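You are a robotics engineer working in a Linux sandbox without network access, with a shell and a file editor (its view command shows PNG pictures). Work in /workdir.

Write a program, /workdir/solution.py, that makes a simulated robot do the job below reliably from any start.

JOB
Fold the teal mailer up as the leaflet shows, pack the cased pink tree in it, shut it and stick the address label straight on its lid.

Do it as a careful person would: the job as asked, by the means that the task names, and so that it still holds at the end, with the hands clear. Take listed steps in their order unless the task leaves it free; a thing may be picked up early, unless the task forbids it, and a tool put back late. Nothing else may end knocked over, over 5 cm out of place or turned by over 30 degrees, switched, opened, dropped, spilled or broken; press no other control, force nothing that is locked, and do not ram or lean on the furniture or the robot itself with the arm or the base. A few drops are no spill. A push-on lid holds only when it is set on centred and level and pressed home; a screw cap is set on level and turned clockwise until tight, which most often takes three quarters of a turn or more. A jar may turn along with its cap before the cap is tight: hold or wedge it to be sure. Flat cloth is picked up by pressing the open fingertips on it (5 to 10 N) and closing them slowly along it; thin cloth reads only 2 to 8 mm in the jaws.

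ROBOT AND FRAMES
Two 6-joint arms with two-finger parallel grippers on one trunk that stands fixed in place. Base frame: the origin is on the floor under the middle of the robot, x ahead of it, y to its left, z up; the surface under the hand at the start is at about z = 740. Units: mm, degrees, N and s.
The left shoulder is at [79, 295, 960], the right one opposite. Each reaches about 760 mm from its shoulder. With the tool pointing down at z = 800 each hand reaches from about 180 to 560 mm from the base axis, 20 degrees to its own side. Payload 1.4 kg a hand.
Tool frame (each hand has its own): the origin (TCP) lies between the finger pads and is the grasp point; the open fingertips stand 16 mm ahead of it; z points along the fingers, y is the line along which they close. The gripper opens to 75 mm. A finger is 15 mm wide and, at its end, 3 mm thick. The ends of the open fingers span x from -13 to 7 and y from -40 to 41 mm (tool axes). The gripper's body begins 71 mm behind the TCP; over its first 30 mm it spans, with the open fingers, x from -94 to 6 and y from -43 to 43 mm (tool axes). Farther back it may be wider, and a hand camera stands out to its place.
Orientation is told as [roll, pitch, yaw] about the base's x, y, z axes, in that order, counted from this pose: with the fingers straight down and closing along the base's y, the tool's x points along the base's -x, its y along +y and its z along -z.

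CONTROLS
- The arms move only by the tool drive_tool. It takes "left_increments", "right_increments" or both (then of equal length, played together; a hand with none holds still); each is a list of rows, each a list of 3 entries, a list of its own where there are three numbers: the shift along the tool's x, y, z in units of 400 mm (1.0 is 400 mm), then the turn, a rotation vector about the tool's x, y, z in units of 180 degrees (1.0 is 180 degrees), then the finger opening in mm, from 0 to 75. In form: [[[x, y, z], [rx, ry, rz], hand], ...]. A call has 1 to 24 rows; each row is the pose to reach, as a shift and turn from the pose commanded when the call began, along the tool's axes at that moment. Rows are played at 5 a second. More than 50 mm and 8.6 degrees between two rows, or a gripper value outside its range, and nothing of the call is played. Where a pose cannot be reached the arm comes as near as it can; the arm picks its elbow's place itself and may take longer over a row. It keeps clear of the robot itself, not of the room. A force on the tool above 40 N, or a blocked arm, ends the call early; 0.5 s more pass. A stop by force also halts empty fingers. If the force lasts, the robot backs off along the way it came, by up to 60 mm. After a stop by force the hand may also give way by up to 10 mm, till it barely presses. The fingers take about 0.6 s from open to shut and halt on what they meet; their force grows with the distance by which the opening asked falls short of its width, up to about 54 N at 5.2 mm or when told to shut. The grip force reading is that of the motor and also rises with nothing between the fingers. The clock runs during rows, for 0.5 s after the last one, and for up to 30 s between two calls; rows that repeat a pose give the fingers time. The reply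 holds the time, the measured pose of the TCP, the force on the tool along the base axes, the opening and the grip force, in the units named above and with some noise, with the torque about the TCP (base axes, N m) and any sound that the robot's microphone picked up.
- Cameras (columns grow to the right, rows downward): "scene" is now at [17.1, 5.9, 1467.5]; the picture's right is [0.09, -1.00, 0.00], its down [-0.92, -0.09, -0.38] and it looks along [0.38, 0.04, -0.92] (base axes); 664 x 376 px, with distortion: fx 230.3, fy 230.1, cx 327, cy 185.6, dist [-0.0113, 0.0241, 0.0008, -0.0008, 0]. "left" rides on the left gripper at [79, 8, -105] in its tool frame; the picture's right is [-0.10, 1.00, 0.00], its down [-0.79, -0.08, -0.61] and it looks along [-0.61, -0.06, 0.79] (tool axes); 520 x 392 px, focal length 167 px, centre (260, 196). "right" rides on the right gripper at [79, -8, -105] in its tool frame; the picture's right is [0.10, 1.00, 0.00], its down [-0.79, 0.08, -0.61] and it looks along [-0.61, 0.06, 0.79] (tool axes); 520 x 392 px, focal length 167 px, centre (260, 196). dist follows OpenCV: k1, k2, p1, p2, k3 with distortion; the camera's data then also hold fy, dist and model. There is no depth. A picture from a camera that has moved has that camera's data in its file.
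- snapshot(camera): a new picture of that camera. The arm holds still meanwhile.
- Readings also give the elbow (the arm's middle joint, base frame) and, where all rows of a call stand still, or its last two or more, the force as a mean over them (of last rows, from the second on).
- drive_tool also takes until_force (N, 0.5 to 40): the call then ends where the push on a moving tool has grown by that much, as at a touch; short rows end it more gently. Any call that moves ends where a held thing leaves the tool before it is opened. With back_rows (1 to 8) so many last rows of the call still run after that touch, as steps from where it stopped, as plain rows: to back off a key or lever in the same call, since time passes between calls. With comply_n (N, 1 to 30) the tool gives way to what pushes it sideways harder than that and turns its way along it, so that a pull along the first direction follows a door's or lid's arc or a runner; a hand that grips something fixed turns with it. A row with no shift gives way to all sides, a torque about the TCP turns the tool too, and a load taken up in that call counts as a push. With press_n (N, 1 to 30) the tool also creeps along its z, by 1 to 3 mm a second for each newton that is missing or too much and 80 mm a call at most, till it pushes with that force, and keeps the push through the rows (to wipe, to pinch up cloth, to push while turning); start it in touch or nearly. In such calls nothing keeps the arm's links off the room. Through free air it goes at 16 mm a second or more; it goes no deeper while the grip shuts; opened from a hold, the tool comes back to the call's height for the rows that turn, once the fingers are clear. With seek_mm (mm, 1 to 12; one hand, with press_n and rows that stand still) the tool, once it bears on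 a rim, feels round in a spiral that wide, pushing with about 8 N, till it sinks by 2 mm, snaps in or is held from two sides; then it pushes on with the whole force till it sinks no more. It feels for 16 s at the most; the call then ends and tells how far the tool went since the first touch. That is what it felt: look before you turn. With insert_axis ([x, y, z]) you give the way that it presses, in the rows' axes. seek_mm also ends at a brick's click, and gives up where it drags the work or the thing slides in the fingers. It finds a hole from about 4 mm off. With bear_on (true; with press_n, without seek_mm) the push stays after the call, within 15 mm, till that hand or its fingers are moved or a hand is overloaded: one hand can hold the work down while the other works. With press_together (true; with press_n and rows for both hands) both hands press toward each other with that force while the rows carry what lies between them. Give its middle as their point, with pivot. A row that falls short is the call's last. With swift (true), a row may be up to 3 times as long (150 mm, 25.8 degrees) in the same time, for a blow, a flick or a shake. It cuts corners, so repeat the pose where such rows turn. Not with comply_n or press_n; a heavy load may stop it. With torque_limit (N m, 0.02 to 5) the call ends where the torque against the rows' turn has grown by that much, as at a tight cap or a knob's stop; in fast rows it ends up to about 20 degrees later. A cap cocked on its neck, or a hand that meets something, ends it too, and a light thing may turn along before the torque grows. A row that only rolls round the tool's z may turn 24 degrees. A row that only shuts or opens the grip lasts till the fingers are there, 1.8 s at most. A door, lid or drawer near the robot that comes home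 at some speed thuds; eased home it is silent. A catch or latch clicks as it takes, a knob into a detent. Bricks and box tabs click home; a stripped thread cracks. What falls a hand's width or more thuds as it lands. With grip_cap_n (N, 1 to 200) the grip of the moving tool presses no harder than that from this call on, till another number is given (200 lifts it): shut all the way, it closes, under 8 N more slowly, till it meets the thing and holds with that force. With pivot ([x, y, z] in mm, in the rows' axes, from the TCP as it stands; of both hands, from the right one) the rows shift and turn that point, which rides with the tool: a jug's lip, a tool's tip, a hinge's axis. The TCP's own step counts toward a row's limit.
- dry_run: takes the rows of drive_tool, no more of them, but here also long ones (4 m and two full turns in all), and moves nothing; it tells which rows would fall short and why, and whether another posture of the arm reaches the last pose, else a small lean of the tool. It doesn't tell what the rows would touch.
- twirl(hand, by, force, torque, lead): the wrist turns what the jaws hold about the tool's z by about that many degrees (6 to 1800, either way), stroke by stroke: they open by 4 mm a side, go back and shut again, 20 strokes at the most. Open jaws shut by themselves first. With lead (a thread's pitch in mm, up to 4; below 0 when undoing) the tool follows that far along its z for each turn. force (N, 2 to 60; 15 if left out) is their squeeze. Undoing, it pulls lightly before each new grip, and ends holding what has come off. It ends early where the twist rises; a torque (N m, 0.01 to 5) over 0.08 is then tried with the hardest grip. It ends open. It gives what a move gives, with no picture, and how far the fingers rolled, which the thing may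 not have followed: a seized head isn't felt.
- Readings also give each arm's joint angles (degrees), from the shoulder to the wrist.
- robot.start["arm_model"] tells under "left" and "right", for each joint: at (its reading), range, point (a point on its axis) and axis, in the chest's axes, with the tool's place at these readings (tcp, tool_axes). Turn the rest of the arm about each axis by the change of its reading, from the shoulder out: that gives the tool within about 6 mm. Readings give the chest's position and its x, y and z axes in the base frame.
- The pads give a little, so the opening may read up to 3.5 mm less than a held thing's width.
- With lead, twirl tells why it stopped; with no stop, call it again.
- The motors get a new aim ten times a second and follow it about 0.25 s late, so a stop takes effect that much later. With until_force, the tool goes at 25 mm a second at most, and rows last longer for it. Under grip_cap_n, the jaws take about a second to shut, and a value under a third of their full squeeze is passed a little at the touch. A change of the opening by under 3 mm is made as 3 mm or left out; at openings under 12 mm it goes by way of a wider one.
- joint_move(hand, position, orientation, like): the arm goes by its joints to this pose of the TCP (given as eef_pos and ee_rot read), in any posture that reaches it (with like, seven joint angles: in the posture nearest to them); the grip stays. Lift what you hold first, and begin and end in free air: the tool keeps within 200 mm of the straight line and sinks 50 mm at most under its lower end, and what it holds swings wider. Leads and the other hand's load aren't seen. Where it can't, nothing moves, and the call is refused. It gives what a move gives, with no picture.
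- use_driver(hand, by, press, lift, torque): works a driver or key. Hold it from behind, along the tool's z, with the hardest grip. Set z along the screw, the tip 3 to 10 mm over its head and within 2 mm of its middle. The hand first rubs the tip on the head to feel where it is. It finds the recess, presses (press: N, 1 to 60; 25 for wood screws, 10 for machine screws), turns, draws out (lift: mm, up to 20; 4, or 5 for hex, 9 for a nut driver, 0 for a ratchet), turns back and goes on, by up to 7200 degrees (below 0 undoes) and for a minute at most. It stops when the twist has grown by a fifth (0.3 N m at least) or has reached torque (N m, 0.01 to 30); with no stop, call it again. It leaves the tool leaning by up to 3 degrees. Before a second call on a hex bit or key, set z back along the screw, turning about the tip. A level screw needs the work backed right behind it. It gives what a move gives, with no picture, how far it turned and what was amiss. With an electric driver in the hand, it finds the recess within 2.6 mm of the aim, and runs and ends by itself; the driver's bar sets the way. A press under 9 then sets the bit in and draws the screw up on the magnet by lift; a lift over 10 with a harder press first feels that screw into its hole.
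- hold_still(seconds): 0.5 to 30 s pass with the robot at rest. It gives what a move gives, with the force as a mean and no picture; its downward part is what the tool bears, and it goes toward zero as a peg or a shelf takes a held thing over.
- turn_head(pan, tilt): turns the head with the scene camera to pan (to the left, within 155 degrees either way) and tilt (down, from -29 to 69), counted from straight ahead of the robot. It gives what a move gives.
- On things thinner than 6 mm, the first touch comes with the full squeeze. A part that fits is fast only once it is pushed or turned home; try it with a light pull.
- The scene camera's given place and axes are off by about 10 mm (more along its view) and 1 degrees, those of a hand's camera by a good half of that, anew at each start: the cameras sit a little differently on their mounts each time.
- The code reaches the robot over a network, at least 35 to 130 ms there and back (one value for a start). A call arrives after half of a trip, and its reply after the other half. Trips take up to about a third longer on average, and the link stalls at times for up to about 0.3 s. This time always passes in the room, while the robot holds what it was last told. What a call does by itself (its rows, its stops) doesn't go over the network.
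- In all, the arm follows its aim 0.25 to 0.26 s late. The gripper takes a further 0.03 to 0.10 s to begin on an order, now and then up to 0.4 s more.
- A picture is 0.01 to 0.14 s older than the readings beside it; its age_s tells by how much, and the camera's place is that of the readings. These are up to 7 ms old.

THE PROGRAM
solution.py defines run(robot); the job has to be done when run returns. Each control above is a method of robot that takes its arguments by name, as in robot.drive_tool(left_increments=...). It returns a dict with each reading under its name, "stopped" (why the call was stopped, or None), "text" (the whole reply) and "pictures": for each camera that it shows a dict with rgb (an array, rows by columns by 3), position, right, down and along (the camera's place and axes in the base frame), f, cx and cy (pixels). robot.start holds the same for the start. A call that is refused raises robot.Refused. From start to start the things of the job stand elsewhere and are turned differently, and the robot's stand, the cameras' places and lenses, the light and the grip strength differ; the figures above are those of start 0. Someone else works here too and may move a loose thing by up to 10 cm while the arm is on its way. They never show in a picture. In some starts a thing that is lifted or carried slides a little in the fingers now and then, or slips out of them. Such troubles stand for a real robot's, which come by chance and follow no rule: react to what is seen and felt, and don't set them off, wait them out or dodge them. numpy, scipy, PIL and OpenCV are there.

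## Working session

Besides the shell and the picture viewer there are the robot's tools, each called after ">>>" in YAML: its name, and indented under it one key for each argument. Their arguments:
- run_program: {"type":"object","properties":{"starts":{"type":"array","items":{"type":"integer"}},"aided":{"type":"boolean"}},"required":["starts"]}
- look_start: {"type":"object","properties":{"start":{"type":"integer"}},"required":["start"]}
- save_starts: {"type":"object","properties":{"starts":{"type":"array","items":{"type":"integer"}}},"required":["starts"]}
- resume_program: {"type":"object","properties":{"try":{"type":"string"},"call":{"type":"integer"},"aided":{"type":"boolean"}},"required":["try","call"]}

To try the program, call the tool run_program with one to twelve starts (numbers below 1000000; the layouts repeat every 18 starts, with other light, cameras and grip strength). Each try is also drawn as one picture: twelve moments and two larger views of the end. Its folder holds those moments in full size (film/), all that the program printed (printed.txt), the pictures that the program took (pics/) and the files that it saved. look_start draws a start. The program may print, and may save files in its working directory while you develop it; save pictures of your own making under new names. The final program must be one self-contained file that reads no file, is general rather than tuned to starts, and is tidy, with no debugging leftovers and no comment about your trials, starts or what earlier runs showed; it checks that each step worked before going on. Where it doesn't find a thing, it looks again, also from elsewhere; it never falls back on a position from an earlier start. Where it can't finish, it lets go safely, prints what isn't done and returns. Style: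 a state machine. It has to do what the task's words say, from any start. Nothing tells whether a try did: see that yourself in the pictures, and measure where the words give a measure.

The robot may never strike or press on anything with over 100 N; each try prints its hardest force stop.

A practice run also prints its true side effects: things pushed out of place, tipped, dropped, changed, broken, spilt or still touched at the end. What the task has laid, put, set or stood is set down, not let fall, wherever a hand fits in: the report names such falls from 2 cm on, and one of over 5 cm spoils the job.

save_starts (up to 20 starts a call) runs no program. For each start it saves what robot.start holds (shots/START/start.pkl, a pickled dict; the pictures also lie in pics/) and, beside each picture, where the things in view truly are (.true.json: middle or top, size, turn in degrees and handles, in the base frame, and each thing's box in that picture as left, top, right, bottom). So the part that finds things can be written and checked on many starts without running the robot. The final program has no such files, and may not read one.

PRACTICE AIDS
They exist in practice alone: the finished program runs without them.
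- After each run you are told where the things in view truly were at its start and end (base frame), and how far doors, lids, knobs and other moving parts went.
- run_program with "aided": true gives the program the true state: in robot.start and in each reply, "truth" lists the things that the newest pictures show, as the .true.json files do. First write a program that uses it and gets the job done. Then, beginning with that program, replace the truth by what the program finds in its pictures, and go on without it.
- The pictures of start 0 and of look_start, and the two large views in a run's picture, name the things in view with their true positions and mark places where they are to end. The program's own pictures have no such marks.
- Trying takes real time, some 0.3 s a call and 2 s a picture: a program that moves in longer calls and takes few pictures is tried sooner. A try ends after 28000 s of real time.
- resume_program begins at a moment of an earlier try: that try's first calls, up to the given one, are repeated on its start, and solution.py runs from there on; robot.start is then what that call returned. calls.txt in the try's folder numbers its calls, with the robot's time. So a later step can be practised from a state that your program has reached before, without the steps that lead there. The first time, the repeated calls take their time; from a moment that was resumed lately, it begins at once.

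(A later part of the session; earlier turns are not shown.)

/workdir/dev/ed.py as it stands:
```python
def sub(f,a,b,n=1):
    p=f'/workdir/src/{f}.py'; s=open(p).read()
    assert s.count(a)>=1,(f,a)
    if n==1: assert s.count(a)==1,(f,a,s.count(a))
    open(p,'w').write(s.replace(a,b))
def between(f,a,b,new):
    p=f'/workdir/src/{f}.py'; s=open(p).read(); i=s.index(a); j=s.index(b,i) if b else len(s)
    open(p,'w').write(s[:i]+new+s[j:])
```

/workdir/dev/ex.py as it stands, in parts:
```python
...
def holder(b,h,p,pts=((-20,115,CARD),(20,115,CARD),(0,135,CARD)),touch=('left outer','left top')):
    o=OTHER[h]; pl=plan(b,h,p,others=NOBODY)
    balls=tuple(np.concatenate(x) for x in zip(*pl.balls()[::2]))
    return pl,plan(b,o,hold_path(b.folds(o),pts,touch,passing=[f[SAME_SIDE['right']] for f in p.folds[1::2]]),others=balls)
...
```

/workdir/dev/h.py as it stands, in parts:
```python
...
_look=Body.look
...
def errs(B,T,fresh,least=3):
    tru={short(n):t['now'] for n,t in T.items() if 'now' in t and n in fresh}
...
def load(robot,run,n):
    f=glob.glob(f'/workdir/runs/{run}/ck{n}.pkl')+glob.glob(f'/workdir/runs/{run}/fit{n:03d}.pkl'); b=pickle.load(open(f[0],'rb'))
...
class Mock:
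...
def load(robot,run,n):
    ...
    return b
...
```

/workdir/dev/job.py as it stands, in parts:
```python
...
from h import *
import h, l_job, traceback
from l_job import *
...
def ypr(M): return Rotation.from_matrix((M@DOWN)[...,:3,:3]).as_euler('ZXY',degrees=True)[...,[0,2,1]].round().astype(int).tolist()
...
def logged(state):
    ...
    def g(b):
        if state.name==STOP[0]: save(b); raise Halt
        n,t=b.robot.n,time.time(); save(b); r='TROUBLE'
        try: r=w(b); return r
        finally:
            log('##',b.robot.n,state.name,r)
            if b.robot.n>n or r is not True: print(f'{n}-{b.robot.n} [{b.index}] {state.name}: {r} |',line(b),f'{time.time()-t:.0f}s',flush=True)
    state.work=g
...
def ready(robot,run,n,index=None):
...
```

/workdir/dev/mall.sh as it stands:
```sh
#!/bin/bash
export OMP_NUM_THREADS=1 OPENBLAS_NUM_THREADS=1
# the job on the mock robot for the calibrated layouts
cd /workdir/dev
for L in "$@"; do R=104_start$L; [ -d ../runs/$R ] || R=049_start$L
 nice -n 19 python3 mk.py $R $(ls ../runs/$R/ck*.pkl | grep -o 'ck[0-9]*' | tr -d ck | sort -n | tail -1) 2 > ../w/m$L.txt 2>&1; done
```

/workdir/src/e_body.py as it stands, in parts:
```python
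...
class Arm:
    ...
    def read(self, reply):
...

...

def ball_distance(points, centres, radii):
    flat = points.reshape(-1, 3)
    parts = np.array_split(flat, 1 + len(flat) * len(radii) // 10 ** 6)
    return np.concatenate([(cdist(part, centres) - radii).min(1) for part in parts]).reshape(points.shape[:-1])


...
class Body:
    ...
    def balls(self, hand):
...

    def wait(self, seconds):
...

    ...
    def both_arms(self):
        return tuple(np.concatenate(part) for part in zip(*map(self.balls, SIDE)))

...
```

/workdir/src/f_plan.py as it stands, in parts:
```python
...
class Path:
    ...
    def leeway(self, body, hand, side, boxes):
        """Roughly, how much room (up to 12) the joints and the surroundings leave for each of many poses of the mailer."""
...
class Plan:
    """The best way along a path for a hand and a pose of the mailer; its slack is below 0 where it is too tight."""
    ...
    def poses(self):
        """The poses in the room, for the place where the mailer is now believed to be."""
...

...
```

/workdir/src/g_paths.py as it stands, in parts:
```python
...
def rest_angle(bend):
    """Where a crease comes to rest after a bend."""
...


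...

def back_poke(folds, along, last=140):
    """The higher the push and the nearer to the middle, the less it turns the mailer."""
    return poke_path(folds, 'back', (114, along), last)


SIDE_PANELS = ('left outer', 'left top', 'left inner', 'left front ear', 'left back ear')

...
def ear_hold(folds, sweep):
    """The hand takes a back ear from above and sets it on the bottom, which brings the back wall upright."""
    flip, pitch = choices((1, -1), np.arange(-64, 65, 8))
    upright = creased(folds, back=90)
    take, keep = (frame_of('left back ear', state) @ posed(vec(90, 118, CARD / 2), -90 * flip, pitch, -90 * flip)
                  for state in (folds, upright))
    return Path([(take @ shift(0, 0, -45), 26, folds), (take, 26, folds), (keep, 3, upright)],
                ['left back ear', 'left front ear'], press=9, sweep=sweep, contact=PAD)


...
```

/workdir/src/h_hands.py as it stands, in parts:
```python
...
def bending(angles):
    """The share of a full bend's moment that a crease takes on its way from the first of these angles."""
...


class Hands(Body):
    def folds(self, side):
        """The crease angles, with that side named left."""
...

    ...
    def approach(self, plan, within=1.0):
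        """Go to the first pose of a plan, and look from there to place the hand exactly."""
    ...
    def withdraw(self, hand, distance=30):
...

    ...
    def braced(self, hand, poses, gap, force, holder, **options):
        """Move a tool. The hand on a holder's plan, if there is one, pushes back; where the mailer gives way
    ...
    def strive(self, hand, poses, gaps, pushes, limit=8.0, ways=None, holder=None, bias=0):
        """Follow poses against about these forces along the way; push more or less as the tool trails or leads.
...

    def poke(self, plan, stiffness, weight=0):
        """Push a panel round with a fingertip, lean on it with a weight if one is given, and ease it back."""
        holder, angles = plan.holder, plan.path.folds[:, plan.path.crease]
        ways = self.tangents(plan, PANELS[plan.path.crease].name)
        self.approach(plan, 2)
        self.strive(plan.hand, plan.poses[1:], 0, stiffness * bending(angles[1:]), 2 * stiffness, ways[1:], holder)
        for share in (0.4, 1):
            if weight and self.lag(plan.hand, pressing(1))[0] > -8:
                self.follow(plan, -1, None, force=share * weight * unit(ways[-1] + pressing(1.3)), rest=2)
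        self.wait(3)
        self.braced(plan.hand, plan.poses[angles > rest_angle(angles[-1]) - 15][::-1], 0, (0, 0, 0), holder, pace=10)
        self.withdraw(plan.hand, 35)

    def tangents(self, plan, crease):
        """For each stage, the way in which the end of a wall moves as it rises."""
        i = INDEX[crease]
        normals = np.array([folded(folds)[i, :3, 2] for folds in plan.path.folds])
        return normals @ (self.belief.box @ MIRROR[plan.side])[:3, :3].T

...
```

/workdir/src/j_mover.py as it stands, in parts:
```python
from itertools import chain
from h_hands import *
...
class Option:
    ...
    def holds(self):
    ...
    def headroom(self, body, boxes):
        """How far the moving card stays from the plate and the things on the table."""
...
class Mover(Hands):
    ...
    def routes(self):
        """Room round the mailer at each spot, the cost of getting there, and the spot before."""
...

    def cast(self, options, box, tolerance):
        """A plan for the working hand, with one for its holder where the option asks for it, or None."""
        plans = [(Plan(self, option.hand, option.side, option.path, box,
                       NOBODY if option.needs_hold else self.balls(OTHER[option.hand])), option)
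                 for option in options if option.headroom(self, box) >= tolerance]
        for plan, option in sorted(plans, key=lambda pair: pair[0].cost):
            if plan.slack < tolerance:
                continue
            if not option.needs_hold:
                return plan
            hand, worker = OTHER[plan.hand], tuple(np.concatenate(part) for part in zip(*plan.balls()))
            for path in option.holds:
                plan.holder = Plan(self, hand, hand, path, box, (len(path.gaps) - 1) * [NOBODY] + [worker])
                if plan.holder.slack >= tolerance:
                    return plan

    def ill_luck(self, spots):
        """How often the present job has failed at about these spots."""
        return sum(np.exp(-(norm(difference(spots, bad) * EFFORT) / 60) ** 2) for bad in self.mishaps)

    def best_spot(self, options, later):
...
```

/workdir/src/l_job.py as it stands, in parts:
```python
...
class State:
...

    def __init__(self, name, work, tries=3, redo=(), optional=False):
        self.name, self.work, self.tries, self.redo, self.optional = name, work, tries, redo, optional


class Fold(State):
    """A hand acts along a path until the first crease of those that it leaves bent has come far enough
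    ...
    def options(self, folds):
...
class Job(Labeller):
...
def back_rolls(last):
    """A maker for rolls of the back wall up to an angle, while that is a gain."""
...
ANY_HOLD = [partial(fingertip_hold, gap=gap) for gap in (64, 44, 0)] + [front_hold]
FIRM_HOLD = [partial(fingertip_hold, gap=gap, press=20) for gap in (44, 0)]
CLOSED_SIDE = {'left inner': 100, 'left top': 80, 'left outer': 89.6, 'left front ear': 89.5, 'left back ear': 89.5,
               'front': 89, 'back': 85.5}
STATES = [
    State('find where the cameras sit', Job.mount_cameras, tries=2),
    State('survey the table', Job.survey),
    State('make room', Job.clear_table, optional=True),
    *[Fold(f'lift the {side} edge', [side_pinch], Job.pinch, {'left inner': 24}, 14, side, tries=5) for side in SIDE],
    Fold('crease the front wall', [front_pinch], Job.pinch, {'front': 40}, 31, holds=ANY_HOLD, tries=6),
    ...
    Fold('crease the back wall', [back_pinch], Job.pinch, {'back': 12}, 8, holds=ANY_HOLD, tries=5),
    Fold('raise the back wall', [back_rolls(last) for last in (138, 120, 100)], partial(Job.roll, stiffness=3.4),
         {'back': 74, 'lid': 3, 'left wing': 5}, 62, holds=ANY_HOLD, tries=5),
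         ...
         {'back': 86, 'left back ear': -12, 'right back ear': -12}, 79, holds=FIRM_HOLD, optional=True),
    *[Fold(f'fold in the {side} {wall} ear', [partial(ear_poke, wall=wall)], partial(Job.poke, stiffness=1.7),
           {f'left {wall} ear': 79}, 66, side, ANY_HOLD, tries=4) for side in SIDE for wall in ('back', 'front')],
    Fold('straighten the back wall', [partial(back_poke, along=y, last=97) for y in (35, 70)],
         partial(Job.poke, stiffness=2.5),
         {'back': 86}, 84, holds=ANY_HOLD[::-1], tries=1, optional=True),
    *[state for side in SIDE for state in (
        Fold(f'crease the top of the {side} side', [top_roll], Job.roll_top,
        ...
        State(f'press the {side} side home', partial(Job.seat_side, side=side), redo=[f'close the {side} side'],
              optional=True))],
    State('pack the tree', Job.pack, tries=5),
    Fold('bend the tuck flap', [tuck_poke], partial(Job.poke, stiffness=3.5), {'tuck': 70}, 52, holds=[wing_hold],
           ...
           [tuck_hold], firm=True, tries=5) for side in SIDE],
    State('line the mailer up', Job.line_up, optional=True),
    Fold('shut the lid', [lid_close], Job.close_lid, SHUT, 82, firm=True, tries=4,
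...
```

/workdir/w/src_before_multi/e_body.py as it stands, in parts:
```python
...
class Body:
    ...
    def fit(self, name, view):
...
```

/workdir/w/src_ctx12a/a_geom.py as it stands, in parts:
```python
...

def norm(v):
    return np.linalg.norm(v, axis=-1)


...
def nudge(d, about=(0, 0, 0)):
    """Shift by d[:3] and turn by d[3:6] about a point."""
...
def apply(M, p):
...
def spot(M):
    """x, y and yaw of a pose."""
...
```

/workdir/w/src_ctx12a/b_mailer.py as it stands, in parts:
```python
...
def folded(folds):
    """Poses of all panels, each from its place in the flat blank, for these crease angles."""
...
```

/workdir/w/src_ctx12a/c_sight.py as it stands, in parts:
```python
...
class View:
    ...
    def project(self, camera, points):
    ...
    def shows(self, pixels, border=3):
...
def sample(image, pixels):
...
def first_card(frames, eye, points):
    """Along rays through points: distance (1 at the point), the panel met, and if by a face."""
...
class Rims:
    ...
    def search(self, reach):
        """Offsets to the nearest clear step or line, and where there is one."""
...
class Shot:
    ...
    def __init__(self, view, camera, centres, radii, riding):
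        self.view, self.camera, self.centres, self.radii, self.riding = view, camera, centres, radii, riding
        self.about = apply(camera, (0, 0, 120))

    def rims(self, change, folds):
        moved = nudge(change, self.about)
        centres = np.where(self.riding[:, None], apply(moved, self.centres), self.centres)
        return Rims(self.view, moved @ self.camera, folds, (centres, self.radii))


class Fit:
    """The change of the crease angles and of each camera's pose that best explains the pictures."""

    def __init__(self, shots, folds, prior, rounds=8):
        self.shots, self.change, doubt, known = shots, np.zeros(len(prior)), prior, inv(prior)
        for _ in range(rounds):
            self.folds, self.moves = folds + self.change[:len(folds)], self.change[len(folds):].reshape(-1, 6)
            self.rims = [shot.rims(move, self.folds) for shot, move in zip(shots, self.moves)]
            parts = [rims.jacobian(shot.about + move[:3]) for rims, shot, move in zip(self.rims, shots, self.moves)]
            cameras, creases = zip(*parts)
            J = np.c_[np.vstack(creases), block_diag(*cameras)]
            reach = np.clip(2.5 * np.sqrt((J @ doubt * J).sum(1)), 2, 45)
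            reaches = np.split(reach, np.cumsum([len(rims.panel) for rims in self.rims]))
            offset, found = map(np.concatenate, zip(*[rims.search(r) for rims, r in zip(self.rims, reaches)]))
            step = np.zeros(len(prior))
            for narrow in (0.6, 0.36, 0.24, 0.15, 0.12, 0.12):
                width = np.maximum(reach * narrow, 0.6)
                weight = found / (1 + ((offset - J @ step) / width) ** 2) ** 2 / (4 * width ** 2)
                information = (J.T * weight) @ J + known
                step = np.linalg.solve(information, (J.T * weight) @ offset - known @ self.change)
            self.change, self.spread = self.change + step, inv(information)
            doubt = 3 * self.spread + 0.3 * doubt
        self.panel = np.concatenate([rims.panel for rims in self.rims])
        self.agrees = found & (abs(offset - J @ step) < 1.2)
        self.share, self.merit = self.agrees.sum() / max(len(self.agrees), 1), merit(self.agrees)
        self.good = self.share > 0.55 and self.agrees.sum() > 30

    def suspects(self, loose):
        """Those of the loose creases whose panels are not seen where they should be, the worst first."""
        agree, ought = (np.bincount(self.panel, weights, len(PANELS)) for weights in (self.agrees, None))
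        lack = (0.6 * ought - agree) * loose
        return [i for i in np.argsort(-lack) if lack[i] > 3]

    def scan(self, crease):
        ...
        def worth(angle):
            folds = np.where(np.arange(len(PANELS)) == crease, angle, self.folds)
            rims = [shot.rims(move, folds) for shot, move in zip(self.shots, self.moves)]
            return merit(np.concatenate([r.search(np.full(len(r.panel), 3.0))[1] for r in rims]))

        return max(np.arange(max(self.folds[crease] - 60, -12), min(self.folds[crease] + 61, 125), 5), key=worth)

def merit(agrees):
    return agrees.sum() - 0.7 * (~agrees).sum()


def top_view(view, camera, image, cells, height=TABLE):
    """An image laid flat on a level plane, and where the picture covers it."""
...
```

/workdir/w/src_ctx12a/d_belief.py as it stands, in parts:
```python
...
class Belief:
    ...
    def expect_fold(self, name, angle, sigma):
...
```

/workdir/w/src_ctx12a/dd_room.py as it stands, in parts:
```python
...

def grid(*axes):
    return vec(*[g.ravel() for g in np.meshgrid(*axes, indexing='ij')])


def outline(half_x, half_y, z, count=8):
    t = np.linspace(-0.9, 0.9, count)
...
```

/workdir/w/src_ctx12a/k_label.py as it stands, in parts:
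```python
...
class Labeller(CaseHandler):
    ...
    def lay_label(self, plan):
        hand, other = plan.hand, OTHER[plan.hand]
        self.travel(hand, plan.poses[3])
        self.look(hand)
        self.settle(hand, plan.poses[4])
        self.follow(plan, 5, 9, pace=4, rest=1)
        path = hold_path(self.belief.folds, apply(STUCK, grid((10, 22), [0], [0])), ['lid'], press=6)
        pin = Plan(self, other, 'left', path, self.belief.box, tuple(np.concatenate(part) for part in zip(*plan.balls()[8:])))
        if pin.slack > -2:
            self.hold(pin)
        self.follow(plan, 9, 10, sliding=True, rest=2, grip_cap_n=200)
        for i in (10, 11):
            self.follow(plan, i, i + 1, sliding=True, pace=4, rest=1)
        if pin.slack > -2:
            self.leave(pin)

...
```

```bash
cd /workdir/dev; export OMP_NUM_THREADS=1 OPENBLAS_NUM_THREADS=1; python3 - <<'EOF'
from ed import *
sub('g_paths',"['left back ear', 'left front ear'], press=9","['left back ear'], press=9")
EOF
cat > t64.py <<'EOF'
from job import *
import resource
b=ready(Mock(),'105_start3',787,16)
print(dict(zip([p.name for p in PANELS],b.belief.folds.round())),spot(b.belief.box))
for back in (45,60,70):
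  b.belief.expect_fold('back',back,1)
  t=time.time(); o=STATES[16].options(b.belief.folds)[0]; h=o.holds[0]
  print(back,'hold ways',h.slack[0].reshape(2,-1).round(),time.time()-t)
  p=b.cast([o],b.belief.box,-30); print(p.slack,p.holder.slack,ypr(p.holder.local),p.holder.q.round())
  free,cost,_=b.routes(); sp=np.flatnonzero((free>8)&(cost<5e3)&(abs(SPOTS[:,2])<=60))
  W=o.path.leeway(b,'left','left',BOXES[sp]); H=h.leeway(b,'right','right',BOXES[sp]); A=o.leeway(b,BOXES[sp])
  print(len(sp),(W>1).sum(),(H>1).sum(),((W>1)&(H>1)).sum(),(A>1).sum(),time.time()-t)
  for i in sp[np.argsort(-A)][:200:25]:
    c=b.cast([o],BOXES[i],-30); print('   ',SPOTS[i],W[sp==i],H[sp==i],c and (round(c.slack,1),round(c.holder.slack,1),ypr(c.holder.local[-1])))
print(resource.getrusage(0).ru_maxrss/1e3,'MB')
EOF
python3 t64.py
```

```text
{'bottom': np.float64(-0.0), 'front': np.float64(82.0), 'back': np.float64(60.0), 'lid': np.float64(-3.0), 'tuck': np.float64(-0.0), 'left front ear': np.float64(78.0), 'left back ear': np.float64(75.0), 'left outer': np.float64(25.0), 'left top': np.float64(26.0), 'left inner': np.float64(45.0), 'left wing': np.float64(-1.0), 'right front ear': np.float64(79.0), 'right back ear': np.float64(78.0), 'right outer': np.float64(-1.0), 'right top': np.float64(-0.0), 'right inner': np.float64(27.0), 'right wing': np.float64(5.0)} [405.2   0.3 -20.3]
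45 hold ways [[-99.  -1.   4.   2. -14. -20. -21. -29. -35. -21. -99. -99. -99. -99. -99. -99. -99.]
 [-99. -99. -99. -99. -99. -99. -19. -19. -17. -14. -21. -14. -10. -12. -14. -99. -99.]] 0.05979657173156738
5.36287484471336 -0.28177748946700376 [[8, -4, 8], [8, -4, 8], [12, -48, 0]] [[ 22.  36.  87.  49.  84.  38.]
 [ 22.  41.  89.  42.  84.  38.]
 [ 43.  26. 132. -13. 125.  44.]]
1945 816 373 242 242 2.197275161743164
    [460.  40. -30.] [12.] [12.] (np.float64(5.4), np.float64(2.2), [12, -48, 0])
    [440.  60. -20.] [12.] [12.] (np.float64(5.4), np.float64(2.5), [12, -48, 0])
    [420.  60. -30.] [12.] [12.] (np.float64(5.4), np.float64(-3.8), [12, -48, 0])
    [400.  80. -10.] [11.4] [12.] (np.float64(12.5), np.float64(-1.7), [12, -48, 0])
    [420.  80. -10.] [12.] [9.8] (np.float64(12.5), np.float64(1.4), [12, -48, 0])
    [420.   0. -40.] [12.] [8.8] (np.float64(5.4), np.float64(-5.5), [12, -48, 0])
    [480. 100. -30.] [12.] [6.6] (np.float64(5.4), np.float64(0.1), [12, -48, 0])
    [380. 140. -20.] [8.5] [4.6] (np.float64(12.5), np.float64(-3.7), [12, -48, 0])
60 hold ways [[-99.  -1.   4.   2. -14. -20. -21. -29. -35. -21. -21. -21. -99. -99. -99. -99. -99.]
 [-99. -99. -99. -99. -31. -23. -19. -19. -17. -14. -21. -14. -10. -12. -14. -99. -99.]] 0.052085161209106445
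5.36287484471336 -0.28177748946700376 [[10, -19, 6], [10, -19, 6], [12, -48, 0]] [[ 29.  24. 108.  31.  96.  43.]
 [ 28.  31. 107.  23.  96.  42.]
 [ 43.  26. 132. -13. 125.  44.]]
2175 936 744 421 421 2.4129698276519775
    [500.  40. -40.] [12.] [12.] (np.float64(5.3), np.float64(1.2), [12, -48, 0])
    [480.  40. -20.] [12.] [12.] (np.float64(5.4), np.float64(3.9), [12, -48, 0])
    [460. 100. -40.] [12.] [12.] (np.float64(5.4), np.float64(-7.8), [12, -40, 0])
    [440. 140. -20.] [12.] [12.] (np.float64(12.5), np.float64(1.9), [12, -48, 0])
    [440.  60.   0.] [12.] [12.] (np.float64(12.5), np.float64(-4.5), [12, -48, 0])
    [420.  20. -40.] [12.] [12.] (np.float64(5.4), np.float64(-6.5), [12, -48, 0])
    [420. 100. -10.] [12.] [12.] (np.float64(12.5), np.float64(1.9), [12, -48, 0])
    [420. 140. -40.] [11.4] [12.] (np.float64(5.4), np.float64(-1.3), [12, -56, 0])
70 hold ways [[-99.  -1.   4.   2. -14. -20. -21. -29. -35. -21. -21. -21. -17. -99. -99. -99. -99.]
 [-99. -99. -99. -33. -31. -23. -19. -19. -17. -14. -21. -14. -10. -12. -14. -99. -99.]] 0.06054210662841797
5.36287484471336 -0.28177748946700376 [[11, -28, 4], [11, -28, 4], [12, -48, 0]] [[ 35.  19. 119.  19. 106.  45.]
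 [ 33.  27. 117.  12. 105.  43.]
 [ 43.  26. 132. -13. 125.  44.]]
2254 977 1012 557 557 2.620757579803467
    [520.  20. -20.] [12.] [12.] (np.float64(5.4), np.float64(3.9), [12, -48, 0])
    [420. 100. -40.] [12.] [12.] (np.float64(5.4), np.float64(-8.7), [12, -40, 0])
    [420.  80. -30.] [12.] [12.] (np.float64(5.4), np.float64(-6.4), [12, -48, 0])
    [480.  40. -30.] [12.] [12.] (np.float64(5.4), np.float64(3.9), [12, -48, 0])
    [460. 140. -10.] [12.] [12.] (np.float64(12.5), np.float64(3.9), [12, -48, 0])
    [460.  80. -20.] [12.] [12.] (np.float64(5.4), np.float64(3.9), [12, -48, 0])
    [440.  40. -40.] [12.] [12.] (np.float64(5.4), np.float64(-4.5), [12, -40, 0])
    [460.  40.   0.] [12.] [12.] (np.float64(12.5), np.float64(-2.6), [12, -48, 0])
174.8 MB
```

```bash
cd /workdir/dev; export OMP_NUM_THREADS=1 OPENBLAS_NUM_THREADS=1; cat > e2.py <<'EOF'
from ed import *
sub('dd_room','''def grid(*axes):
    return vec(*[g.ravel() for g in np.meshgrid(*axes, indexing='ij')])


''','')
sub('a_geom','''def norm(v):''','''def grid(*axes):
    return vec(*[g.ravel() for g in np.meshgrid(*axes, indexing='ij')])


def norm(v):''')
sub('c_sight','''        self.about = apply(camera, (0, 0, 120))

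''','''        self.about = apply(camera, (0, 0, 120))
        cells = grid(*2 * [np.arange(-350, 351, 7)], [0])
        pixels = view.project(camera, cells)
        teal = cv2.erode(view.teal / np.maximum(view.light, 20), np.ones((5, 5), np.uint8))
        self.teal = cells[view.shows(pixels) & (apply(inv(camera), cells)[:, 2] > 20)
                          & (sample(teal, pixels[None])[0] > 0.4)]

    def strays(self, change, folds):
        """How much of the teal in the picture these crease angles do not account for."""
        moved = nudge(change, self.about)
        return np.isinf(first_card(folded(folds), (moved @ self.camera)[:3, 3], apply(moved, self.teal))[0]).sum()

''')
sub('c_sight','''        self.share, self.merit = self.agrees.sum() / max(len(self.agrees), 1), merit(self.agrees)
''','''        self.share, self.merit = self.agrees.sum() / max(len(self.agrees), 1), self.rate(self.agrees, self.folds)
''')
sub('c_sight','''    def suspects(self, loose):''','''    def rate(self, agrees, folds):
        strays = sum(shot.strays(move, folds) for shot, move in zip(self.shots, self.moves))
        return agrees.sum() - 0.7 * (~agrees).sum() - strays

    def suspects(self, loose):''')
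sub('c_sight','''            return merit(np.concatenate([r.search(np.full(len(r.panel), 3.0))[1] for r in rims]))
''','''            return self.rate(np.concatenate([r.search(np.full(len(r.panel), 3.0))[1] for r in rims]), folds)
''')
sub('c_sight','''def merit(agrees):
    return agrees.sum() - 0.7 * (~agrees).sum()


''','')
between('j_mover','    def cast(self','    def ill_luck','''    def cast(self, options, box, tolerance):
        """A plan for the working hand, with one for its holder where the option asks for it, or None.
        The holder makes way for the worker if it can, else the worker for the holder."""
        plans = [(Plan(self, option.hand, option.side, option.path, box,
                       NOBODY if option.needs_hold else self.balls(OTHER[option.hand])), option)
                 for option in options if option.headroom(self, box) >= tolerance]
        plans = sorted((pair for pair in plans if pair[0].slack >= tolerance), key=lambda pair: pair[0].cost)
        for worker_yields, (plan, option) in product((False, True), plans):
            if not option.needs_hold:
                return plan
            hand, worker = OTHER[plan.hand], NOBODY if worker_yields else joined(plan.balls())
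            for path in option.holds:
                holder = Plan(self, hand, hand, path, box, (len(path.gaps) - 1) * [NOBODY] + [worker])
                if holder.slack >= tolerance:
                    work = Plan(self, plan.hand, plan.side, plan.path, box, holder.balls()[-1]) if worker_yields else plan
                    if work.slack >= tolerance:
                        work.holder = holder
                        return work

''')
sub('j_mover','from itertools import chain','from itertools import chain, product')
sub('e_body','''def ball_distance(''','''def joined(ball_sets):
    return tuple(np.concatenate(part) for part in zip(*ball_sets))


def ball_distance(''')
sub('e_body','''        return tuple(np.concatenate(part) for part in zip(*map(self.balls, SIDE)))''','''        return joined(map(self.balls, SIDE))''')
sub('k_label','''tuple(np.concatenate(part) for part in zip(*plan.balls()[8:]))''','''joined(plan.balls()[8:])''')
EOF
python3 e2.py; cat > t65.py <<'EOF'
"regress looks: old source vs new"
import sys
src=sys.argv[1]; sys.path[:0]=[src]
import l_job
from job import *
import h
for run in sys.argv[2:]:
  for f in sorted(glob.glob(f'/workdir/runs/{run}/fit*.pkl'),key=lambda f:int(f.split('fit')[-1][:-4])):
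    b,_,views,T,fresh,g=pickle.load(open(f,'rb'))
    if len(views)<3 or not g: continue
    t=time.time(); fit=h._look(b,guesses=g,views=views)
    print(run,f.split('fit')[-1][:-4],f'{fit.share:.2f} {fit.merit:.0f} {time.time()-t:.0f}s',errs(b.belief,T,fresh,8),flush=True)
EOF
python3 -c "
import sys; sys.path[:0]=['/workdir/w/src_ctx11']; import l_job; print(l_job.__file__)"
(python3 t65.py /workdir/w/src_ctx11 105_start3 105_start0 105_start12 > ../w/r_old.txt 2>&1 &  python3 t65.py /workdir/src 105_start3 105_start0 105_start12 > ../w/r_new.txt 2>&1; wait); python3 - <<'EOF'
import re
for a,b in zip(open('/workdir/w/r_old.txt'),open('/workdir/w/r_new.txt')):
    A=dict(re.findall(r'(\w+) ([-\d?]+/[-\d]+)',a)); B=dict(re.findall(r'(\w+) ([-\d?]+/[-\d]+)',b))
    d=[f"{k} {A.get(k,'?/0')}->{B.get(k,'?/0').split('/')[1]}" for k in {**A,**B} if abs(int(A.get(k,'/0').split('/')[1])-int(B.get(k,'/0').split('/')[1]))>4 and k in A and k in B or (k in A)!=(k in B) and abs(int((A.get(k) or B.get(k)).split('/')[1]))>12]
    if d: print(*a.split()[:5],'|',*b.split()[2:5],*d)
print(a)
EOF
```

```text
/workdir/w/src_ctx11/l_job.py
105_start3 834 0.84 956 14s | 0.84 875 11s Lfear ?/90->77 Lbear ?/95->79 Louter ?/99->51 Ltop ?/80->45 Linner ?/111->52
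105_start3 888 0.85 986 16s | 0.86 876 20s Lfear ?/94->84 Lbear ?/95->60 Linner ?/111->90
105_start3 1163 0.67 621 40s | 0.70 491 40s Lbear ?/99->93 Linner ?/21->33 Rbear ?/89->96 Router ?/151->97 Rtop 42/52->80 Rinner 56/22->99
105_start3 1224 0.74 779 15s | 0.73 697 17s Rbear ?/84->45
105_start12 565 0.81 965 10s | 0.81 953 8s Ltop 56/52->67 Linner 13/21->6
105_start12 698 0.84 848 4s front ?/88 back ?/85 Lfear ?/89 Lbear 90/90 Louter 90/90 Ltop 78/80 Linner 101/100 Rfear ?/83 Rbear ?/74 Router ?/26 Rtop ?/67 box 406 219 41
```

```bash
cd /workdir/dev; export OMP_NUM_THREADS=1 OPENBLAS_NUM_THREADS=1; grep "start3 \(7\|8\|9\|1[0-9][0-9][0-9]\)" ../w/r_new.txt | cut -c1-260; cat > t66.py <<'EOF'
from job import *
import h
ims=[]
for n in sys.argv[2:]:
    b,_,views,T,fresh,g=pickle.load(open(f'/workdir/runs/{sys.argv[1]}/fit{int(n):03d}.pkl','rb'))
    fit=h._look(b,guesses=g,views=views); print(n,fit.share,[s.strays(m,fit.folds) for s,m in zip(fit.shots,fit.moves)],[len(s.teal) for s in fit.shots],errs(b.belief,T,fresh,8))
    row=[]
    for r,k in zip(fit.rims,np.cumsum([0]+[len(r.panel) for r in fit.rims])):
        c=r.view.project(r.camera,np.array([0,0,30.])); z=4 if r.view.size[0]>600 else 3; w=600//z; o=np.clip(c-w/2,0,r.view.size-w).astype(int)
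        im=cv2.resize(r.view.rgb[o[1]:o[1]+w,o[0]:o[0]+w,::-1].clip(0,255).astype(np.uint8),None,fx=z,fy=z,interpolation=cv2.INTER_CUBIC)
        for u,gd in zip(r.pixels,fit.agrees[k:]): cv2.circle(im,tuple(int(v) for v in (u-o+.5)*z),1,(0,255,255) if gd else (0,0,255),-1)
        row.append(im)
    ims.append(np.hstack(row+[0*im]*(3-len(row))))
cv2.imwrite('/workdir/w/v.png',np.vstack(ims))
EOF
python3 t66.py 105_start3 888 1078
```

```text
105_start3 727 0.88 1052 6s front 81/81 back ?/63 Lfear 77/76 Lbear ?/76 Linner ?/23 Rfear ?/79 Rbear ?/78 Rinner ?/26 box 436 159 -30
105_start3 787 0.89 1176 7s front ?/82 back ?/60 Lfear ?/78 Lbear ?/75 Louter ?/25 Ltop ?/26 Linner ?/45 Rfear ?/79 Rbear ?/78 Rinner 25/27 box 405 0 -20
105_start3 834 0.84 875 11s front ?/80 back ?/65 Lfear ?/77 Lbear ?/79 Louter ?/51 Ltop ?/45 Linner ?/52 Rfear ?/78 Rbear ?/78 Rinner 25/29 box 408 -8 -22
105_start3 888 0.86 876 20s front ?/80 back ?/65 Lfear ?/84 Lbear ?/60 Louter ?/98 Ltop ?/80 Linner ?/90 Rfear ?/77 Rbear ?/77 Rinner 25/26 box 416 -10 -25
105_start3 942 0.86 878 19s front ?/81 back ?/63 Lfear ?/83 Lbear ?/96 Louter ?/99 Ltop ?/80 Linner ?/111 Rfear ?/76 Rbear ?/78 Rinner 25/26 box 420 -13 -26
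105_start3 1017 0.74 708 25s front ?/81 back ?/62 Lfear ?/75 Lbear ?/83 Louter 41/34 Ltop 34/80 Linner 63/23 Rfear ?/76 Rbear ?/75 Router ?/24 Rtop ?/52 Rinner ?/20 box 351 143 0
105_start3 1078 0.74 734 16s front ?/80 back ?/66 Lfear ?/76 Lbear ?/85 Louter ?/42 Ltop 34/80 Linner 63/11 Rfear ?/76 Rbear ?/82 Router ?/52 Rtop ?/52 Rinner ?/43 box 328 42 -10
105_start3 1163 0.70 491 40s front ?/79 back ?/65 Lfear ?/82 Lbear ?/93 Louter ?/37 Ltop ?/80 Linner ?/33 Rfear ?/89 Rbear ?/96 Router ?/97 Rtop 42/80 Rinner 56/99 box 321 -84 -20
105_start3 1224 0.73 697 17s front ?/80 back ?/61 Lfear ?/81 Lbear ?/83 Louter ?/26 Ltop ?/80 Linner ?/44 Rfear ?/76 Rbear ?/45 Router ?/149 Rtop 43/52 Rinner 56/58 box 344 -21 9
105_start3 1259 0.75 684 17s front ?/80 back ?/62 Lfear ?/86 Lbear ?/81 Louter ?/38 Ltop ?/80 Linner ?/38 Rfear ?/74 Rbear ?/93 Router ?/149 Rtop 43/52 Rinner 56/56 box 350 -41 13
888 0.8577981651376146 [np.int64(77), np.int64(20), np.int64(5)] [1822, 1650, 1546] front ?/80 back ?/65 Lfear ?/84 Lbear ?/60 Louter ?/98 Ltop ?/80 Linner ?/90 Rfear ?/77 Rbear ?/77 Rinner 25/26 box 416 -10 -25
1078 0.7364568081991215 [np.int64(12), np.int64(0), np.int64(0)] [1586, 1954, 1420] front ?/80 back ?/66 Lfear ?/76 Lbear ?/85 Louter ?/42 Ltop 34/80 Linner 63/11 Rfear ?/76 Rbear ?/82 Router ?/52 Rtop ?/52 Rinner ?/43 box 328 42 -10
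```

View /workdir/w/v.png

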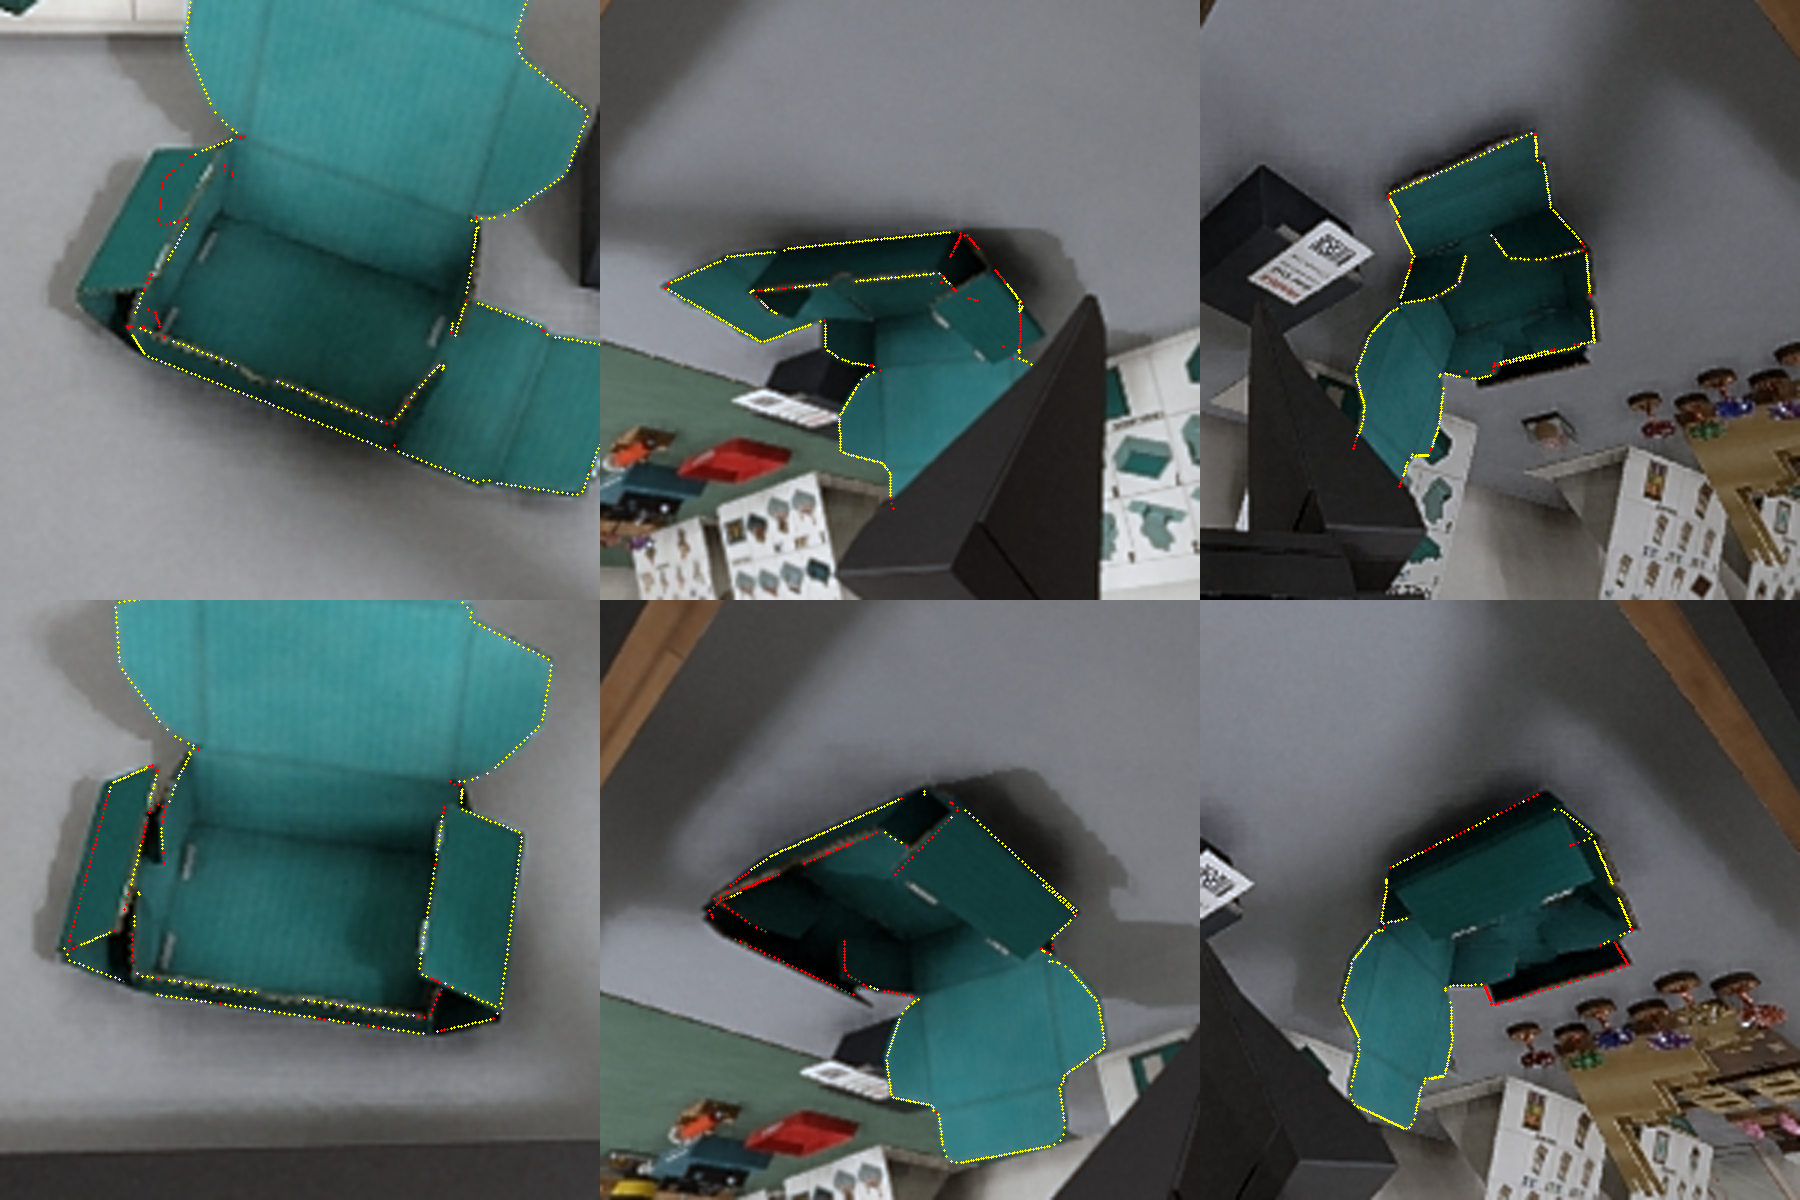

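```bash
cd /workdir/dev; export OMP_NUM_THREADS=1 OPENBLAS_NUM_THREADS=1; cp -r ../src ../w/src_ctx12b; cat > e3.py <<'EOF'
from ed import *
between('l_job',"    Fold('raise the back wall'","    *[Fold(f'fold in the {side}","""    Fold('raise the back wall', [back_rolls(last) for last in (138, 126, 114)], partial(Job.roll, stiffness=3.4),
         {'back': 74, 'lid': 3, 'left wing': 5}, 52, holds=ANY_HOLD),
""")
between('l_job',"    Fold('straighten the back wall'","    *[state for side in SIDE","")
sub('l_job',"FIRM_HOLD = [partial(fingertip_hold, gap=gap, press=20) for gap in (44, 0)]\n","")
import re
p='/workdir/src/l_job.py'; s=open(p).read(); i=s.index('STATES = [')
s=s[:i]+re.sub(r',\s+tries=[456]','',s[i:]); s=s.replace('work, tries=3,','work, tries=7,').replace("Job.clear_table, optional=True","Job.clear_table, tries=3, optional=True").replace("Job.line_up, optional=True","Job.line_up, tries=3, optional=True").replace("""side'],
              optional=True))]""","""side']))]"""); open(p,'w').write(s)
between('g_paths','def back_poke','SIDE_PANELS =','')
between('h_hands','    def poke(self','    def tangents','''    def poke(self, plan, stiffness):
        """Push a panel round with a fingertip, and ease it back."""
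        holder, angles = plan.holder, plan.path.folds[:, plan.path.crease]
        ways = self.tangents(plan, PANELS[plan.path.crease].name)
        self.approach(plan, 2)
        self.strive(plan.hand, plan.poses[1:], 0, stiffness * bending(angles[1:]), 2 * stiffness, ways[1:], holder)
        self.wait(3)
        self.braced(plan.hand, plan.poses[angles > rest_angle(angles[-1]) - 15][::-1], 0, (0, 0, 0), holder, pace=10)
        self.withdraw(plan.hand, 35)

''')
EOF
python3 e3.py; sed -n '/^ANY_HOLD/,$p' ../src/l_job.py
sed -i "s/print(f'{n}-{b.robot.n} \[{b.index}\] {state.name}: {r} |',line(b),f'{time.time()-t:.0f}s',flush=True)/print(f'{n}-{b.robot.n} [{b.index}] {state.name}: {r} |',line(b),f'{time.time()-t:.0f}s {resource.getrusage(0).ru_maxrss>>10}M',flush=True)/; s/^import h, l_job, traceback/import h, l_job, traceback, resource/" job.py
(./mall.sh 1 2 > /dev/null 2>&1 & ./mall.sh 4 6; wait); python3 ms.py 1 2 4 6
```

```text
ANY_HOLD = [partial(fingertip_hold, gap=gap) for gap in (64, 44, 0)] + [front_hold]
CLOSED_SIDE = {'left inner': 100, 'left top': 80, 'left outer': 89.6, 'left front ear': 89.5, 'left back ear': 89.5,
               'front': 89, 'back': 85.5}
STATES = [
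    State('find where the cameras sit', Job.mount_cameras, tries=2),
    State('survey the table', Job.survey),
    State('make room', Job.clear_table, tries=3, optional=True),
    *[Fold(f'lift the {side} edge', [side_pinch], Job.pinch, {'left inner': 24}, 14, side) for side in SIDE],
    Fold('crease the front wall', [front_pinch], Job.pinch, {'front': 40}, 31, holds=ANY_HOLD),
    Fold('raise the front wall', [front_roll], Job.roll, {'front': 79}, 66),
    Fold('crease the back wall', [back_pinch], Job.pinch, {'back': 12}, 8, holds=ANY_HOLD),
    Fold('raise the back wall', [back_rolls(last) for last in (138, 126, 114)], partial(Job.roll, stiffness=3.4),
         {'back': 74, 'lid': 3, 'left wing': 5}, 52, holds=ANY_HOLD),
    *[Fold(f'fold in the {side} {wall} ear', [partial(ear_poke, wall=wall)], partial(Job.poke, stiffness=1.7),
           {f'left {wall} ear': 79}, 66, side, ANY_HOLD) for side in SIDE for wall in ('back', 'front')],
    *[state for side in SIDE for state in (
        Fold(f'crease the top of the {side} side', [top_roll], Job.roll_top,
             {'left top': 52, 'left inner': 20, 'left outer': 24}, 54, side, [front_hold], watched=2),
        Fold(f'close the {side} side', [side_close], Job.close_side, CLOSED_SIDE, 92, side, [side_hold], firm=True),
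        State(f'press the {side} side home', partial(Job.seat_side, side=side), redo=[f'close the {side} side']))],
    State('pack the tree', Job.pack),
    Fold('bend the tuck flap', [tuck_poke], partial(Job.poke, stiffness=3.5), {'tuck': 70}, 52, holds=[wing_hold],
         firm=True),
    *[Fold(f'bend the {side} wing', [wing_poke], partial(Job.poke, stiffness=3), {'left wing': 87}, 76, side,
           [tuck_hold], firm=True) for side in SIDE],
    State('line the mailer up', Job.line_up, tries=3, optional=True),
    Fold('shut the lid', [lid_close], Job.close_lid, SHUT, 82, firm=True,
         redo=['bend the left wing', 'bend the right wing']),
    State('lay the label on the lid', Job.label),
    State('press the label down', Job.smooth)]


def run(robot):
    Job(robot).run()
L1 >[400 0 30][4] [5]F >[440 40 -20][11][12][13][14][15] >[360 160 20][16][17][18] >[280 40 30][19][20][21][22] >[360 40 30][23][24][25][26] The mailer is folded, packed, shut and labelled.
L2 >[400 -60 20][4] [5]F MOCK limit left 47.1 plate -2.6 [ 66.6 26.6 127.9 4.3 102.1 -51.5] MOCK limit left 47.4 plate -1.9 [ 66.7 26.2 127.6 4.5 102.3 -51.3] MOCK limit left 38.8 plate -2.2 [ 67.7 24.7 136.2 -10.5 108.7 -52.7] MOCK limit left 32.4 plate 0.7 [ 62.3 21.3 142.6 -18.6 99.9 -71.4] >[440 -140 -20][11][12][13][14][15] MOCK limit right 20.8 plate 2.3 [-30.6 1.3 102.2 67.2 70.2 -44.7] MOCK limit right 27.9 plate 2.3 [-42.8 34. 138.4 2. 29.9 -2.1] >[340 -160 20][19][20][21][22] >[380 -160 40][23][24][25][26] The mailer is folded, packed, shut and labelled.
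L4 >[400 0 50][4] [5]F MOCK limit left 8.7 plate 1.9 [ 17.5 21.7 166.3 -52.4 72.7 75.9] [10]T fold in the left front ear: no free way for the left hand [10]T >[480 120 -20][10][11][12] >[440 20 -20][13][14][15] >[440 200 30][16][17][18] >[340 60 -20] MOCK limit right 19.5 plate -0.7 [ 75. 54.6 64.7 28.3 89. -86. ] MOCK limit right 19.5 plate -2.8 [ 75. 54.6 64.7 28.3 89. -86. ] MOCK limit right 10.8 plate -13.4 [ 75.1 70.6 47.3 29.7 89.1 -85.9] MOCK limit right 10.8 plate -10.9 [ 75.1 70.6 47.3 29.7 89.1 -85.9] MOCK limit right 10.3 plate -10.6 [ 75.1 68.3 46.4 32.5 89.1 -85.9] MOCK limit right 21.1 plate -2.0 [ 79.4 54.4 68. 62.8 133.6 15.3] The mailer is folded, packed, shut and labelled.
L6 >[440 -120 50] [5]F [10]T fold in the left front ear: no free way for the left hand >[380 -40 0][11][12][13][14][15][16] >[400 20 10][17][18] >[400 -140 40][19][20][21] >[400 -140 -30][22][24][25][26] The mailer is folded, packed, shut and labelled.
```

```bash
cd /workdir/dev; export OMP_NUM_THREADS=1 OPENBLAS_NUM_THREADS=1; cut -c1-200 ../w/m4.txt | grep -v advance | sed -n 1,200p | grep -n "" | sed -n 10,80p
```

```text
10:183-217 [5] crease the front wall: True | front ?/39 | est 399 0 50 3s 456M
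11:  use ll 18 [[-90, -25, 15], [-90, -25, 4]] at [399.   0.  50.] 0s
12:217-232 [6] raise the front wall: True | front ?/79 | est 399 0 50 1s 456M
13:  use ll 2 [[-86, -1, -2], [-86, -1, 47]] hold bottom 64 6 at [399.   0.  50.] 1s
14:232-259 [7] crease the back wall: True | back ?/12 | est 399 0 50 2s 456M
15:  use ll 1 [[-24, 3, -62], [-85, -59, -12]] hold bottom 0 2 at [399.   0.  50.] 2s
16:259-295 [8] raise the back wall: True | back ?/74 Lwing ?/5 | est 399 0 50 3s 456M
17:  use ll 3 [[-30, 10, -50], [0, -30, -50]] hold bottom 64 6 at [399.   0.  50.] 2s
18:  MOCK limit left 8.7 plate 1.9 [ 17.5  21.7 166.3 -52.4  72.7  75.9]
19:295-322 [9] fold in the left back ear: True | Lbear ?/79 | est 399 -0 50 3s 456M
20:  use ll 0 [[-150, 20, 10], [-165, -30, 40]] hold bottom 64 6 at [399.  -0.  50.] 2s
21:322-326 [10] fold in the left front ear: TROUBLE |  | est 399 -0 50 7s 456M
22:fold in the left front ear: no free way for the left hand
23:  use ll 0 [[-135, 20, 20], [-165, -30, 40]] hold bottom 64 6 at [399.  -0.  50.] 3s
24:333-338 [10] fold in the left front ear: TROUBLE |  | est 399 -0 50 8s 456M
25:fold in the left front ear: no free way for the left hand
26:  spot [480. 120. -20.] 11s
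27:  use ll 3 [[75, -10, -50], [60, 20, -30]] hold bottom 64 6 at [480. 120. -20.] 17s
28:345-386 [10] fold in the left front ear: True | Lfear ?/79 | est 480 120 -20 21s 456M
29:  use rr 2 [[30, -10, 60], [0, -30, 50]] hold bottom 64 6 at [480. 120. -20.] 3s
30:386-412 [11] fold in the right back ear: True | Rbear ?/79 | est 479 120 -20 7s 456M
31:  use rr 3 [[150, 10, -40], [150, -40, -50]] hold bottom 64 6 at [479. 120. -20.] 3s
32:412-437 [12] fold in the right front ear: True | Rfear ?/79 | est 479 120 -20 3s 456M
33:  spot [440.  20. -20.] 1s
34:  use ll 1 [[0, -22, -58], [0, -22, 2]] hold front 26 6 at [440.  20. -20.] 2s
35:437-487 [13] crease the top of the left side: True | Louter ?/24 Ltop ?/52 Linner ?/20 | est 440 20 -20 3s 456M
36:  use ll 5 [[0, -40, -42], [0, -40, 0]] hold front 26 6 at [440.  20. -20.] 0s
37:487-548 [14] close the left side: True | front ?/89 back ?/86 Lfear ?/90 Lbear ?/90 Louter ?/90 Ltop ?/80 Linner ?/100 | est 439 19 -20 1s 456M
38:548-548 [15] press the left side home: True |  | est 439 19 -20 0s 456M
39:  spot [440. 200.  30.] 5s
40:  use rr 2 [[0, -28, 58], [0, -28, -2]] hold front 26 1 at [440. 200.  30.] 7s
41:548-598 [16] crease the top of the right side: True | Router ?/24 Rtop ?/52 Rinner ?/20 | est 440 200 30 7s 456M
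42:  use rr 5 [[0, -40, 42], [0, -40, 0]] hold front 26 1 at [440. 200.  30.] 0s
43:598-659 [17] close the right side: True | Rfear ?/90 Rbear ?/90 Router ?/90 Rtop ?/80 Rinner ?/100 | est 439 200 30 1s 456M
44:659-659 [18] press the right side home: True |  | est 439 200 30 0s 456M
45:  spot [340.  60. -20.] 8s
46:  use rl 0 [[90, 0, 0], [90, 0, 0]] at [340.  60. -20.] 10s
47:  MOCK limit right 19.5 plate -0.7 [ 75.   54.6  64.7  28.3  89.  -86. ]
48:  MOCK limit right 19.5 plate -2.8 [ 75.   54.6  64.7  28.3  89.  -86. ]
49:  MOCK clear right [46.8 -4.5 -2.5  5.9 68.5]
50:  MOCK limit right 10.8 plate -13.4 [ 75.1  70.6  47.3  29.7  89.1 -85.9]
51:  MOCK clear right [ 46.8 -23.2  16.2   5.9  68.5]
52:  MOCK limit right 10.8 plate -10.9 [ 75.1  70.6  47.3  29.7  89.1 -85.9]
53:  MOCK limit right 10.3 plate -10.6 [ 75.1  68.3  46.4  32.5  89.1 -85.9]
54:  case to [340.  60.  70.] None
55:659-694 [19] pack the tree: True |  | est 340 60 -20 11s 456M
56:  use ll 0 [[-45, -30, 0], [-45, -30, 0]] hold lid 34 5 at [340.  60. -20.] 3s
57:694-725 [20] bend the tuck flap: True | tuck ?/70 | est 340 60 -20 4s 456M
58:  use ll 1 [[75, 50, -40], [90, 40, -40]] hold tuck 30 3 at [340.  60. -20.] 1s
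59:725-756 [21] bend the left wing: True | Lwing ?/87 | est 340 60 -20 3s 456M
60:  use rr 3 [[-15, 20, 50], [-15, -30, 50]] hold tuck 30 3 at [340.  60. -20.] 2s
61:756-791 [22] bend the right wing: True | Rwing ?/87 | est 340 60 -20 3s 456M
62:  use rr -0 [[90, -40, 22], [90, -40, -1]] at [340.  60. -20.] 0s
63:791-821 [24] shut the lid: True | back ?/90 lid ?/90 tuck ?/89 | est 340 60 -20 1s 456M
64:  MOCK clear right [143.5  -6.1  67.1  82.8 477.3]
65:  MOCK clear right [143.5  -3.   74.   82.8 477.3]
66:  MOCK limit right 21.1 plate -2.0 [ 79.4  54.4  68.   62.8 133.6  15.3]
67:821-844 [25] lay the label on the lid: True |  | est 340 60 -20 1s 456M
68:844-865 [26] press the label down: True |  | est 340 60 -20 0s 456M
69:The mailer is folded, packed, shut and labelled.
```

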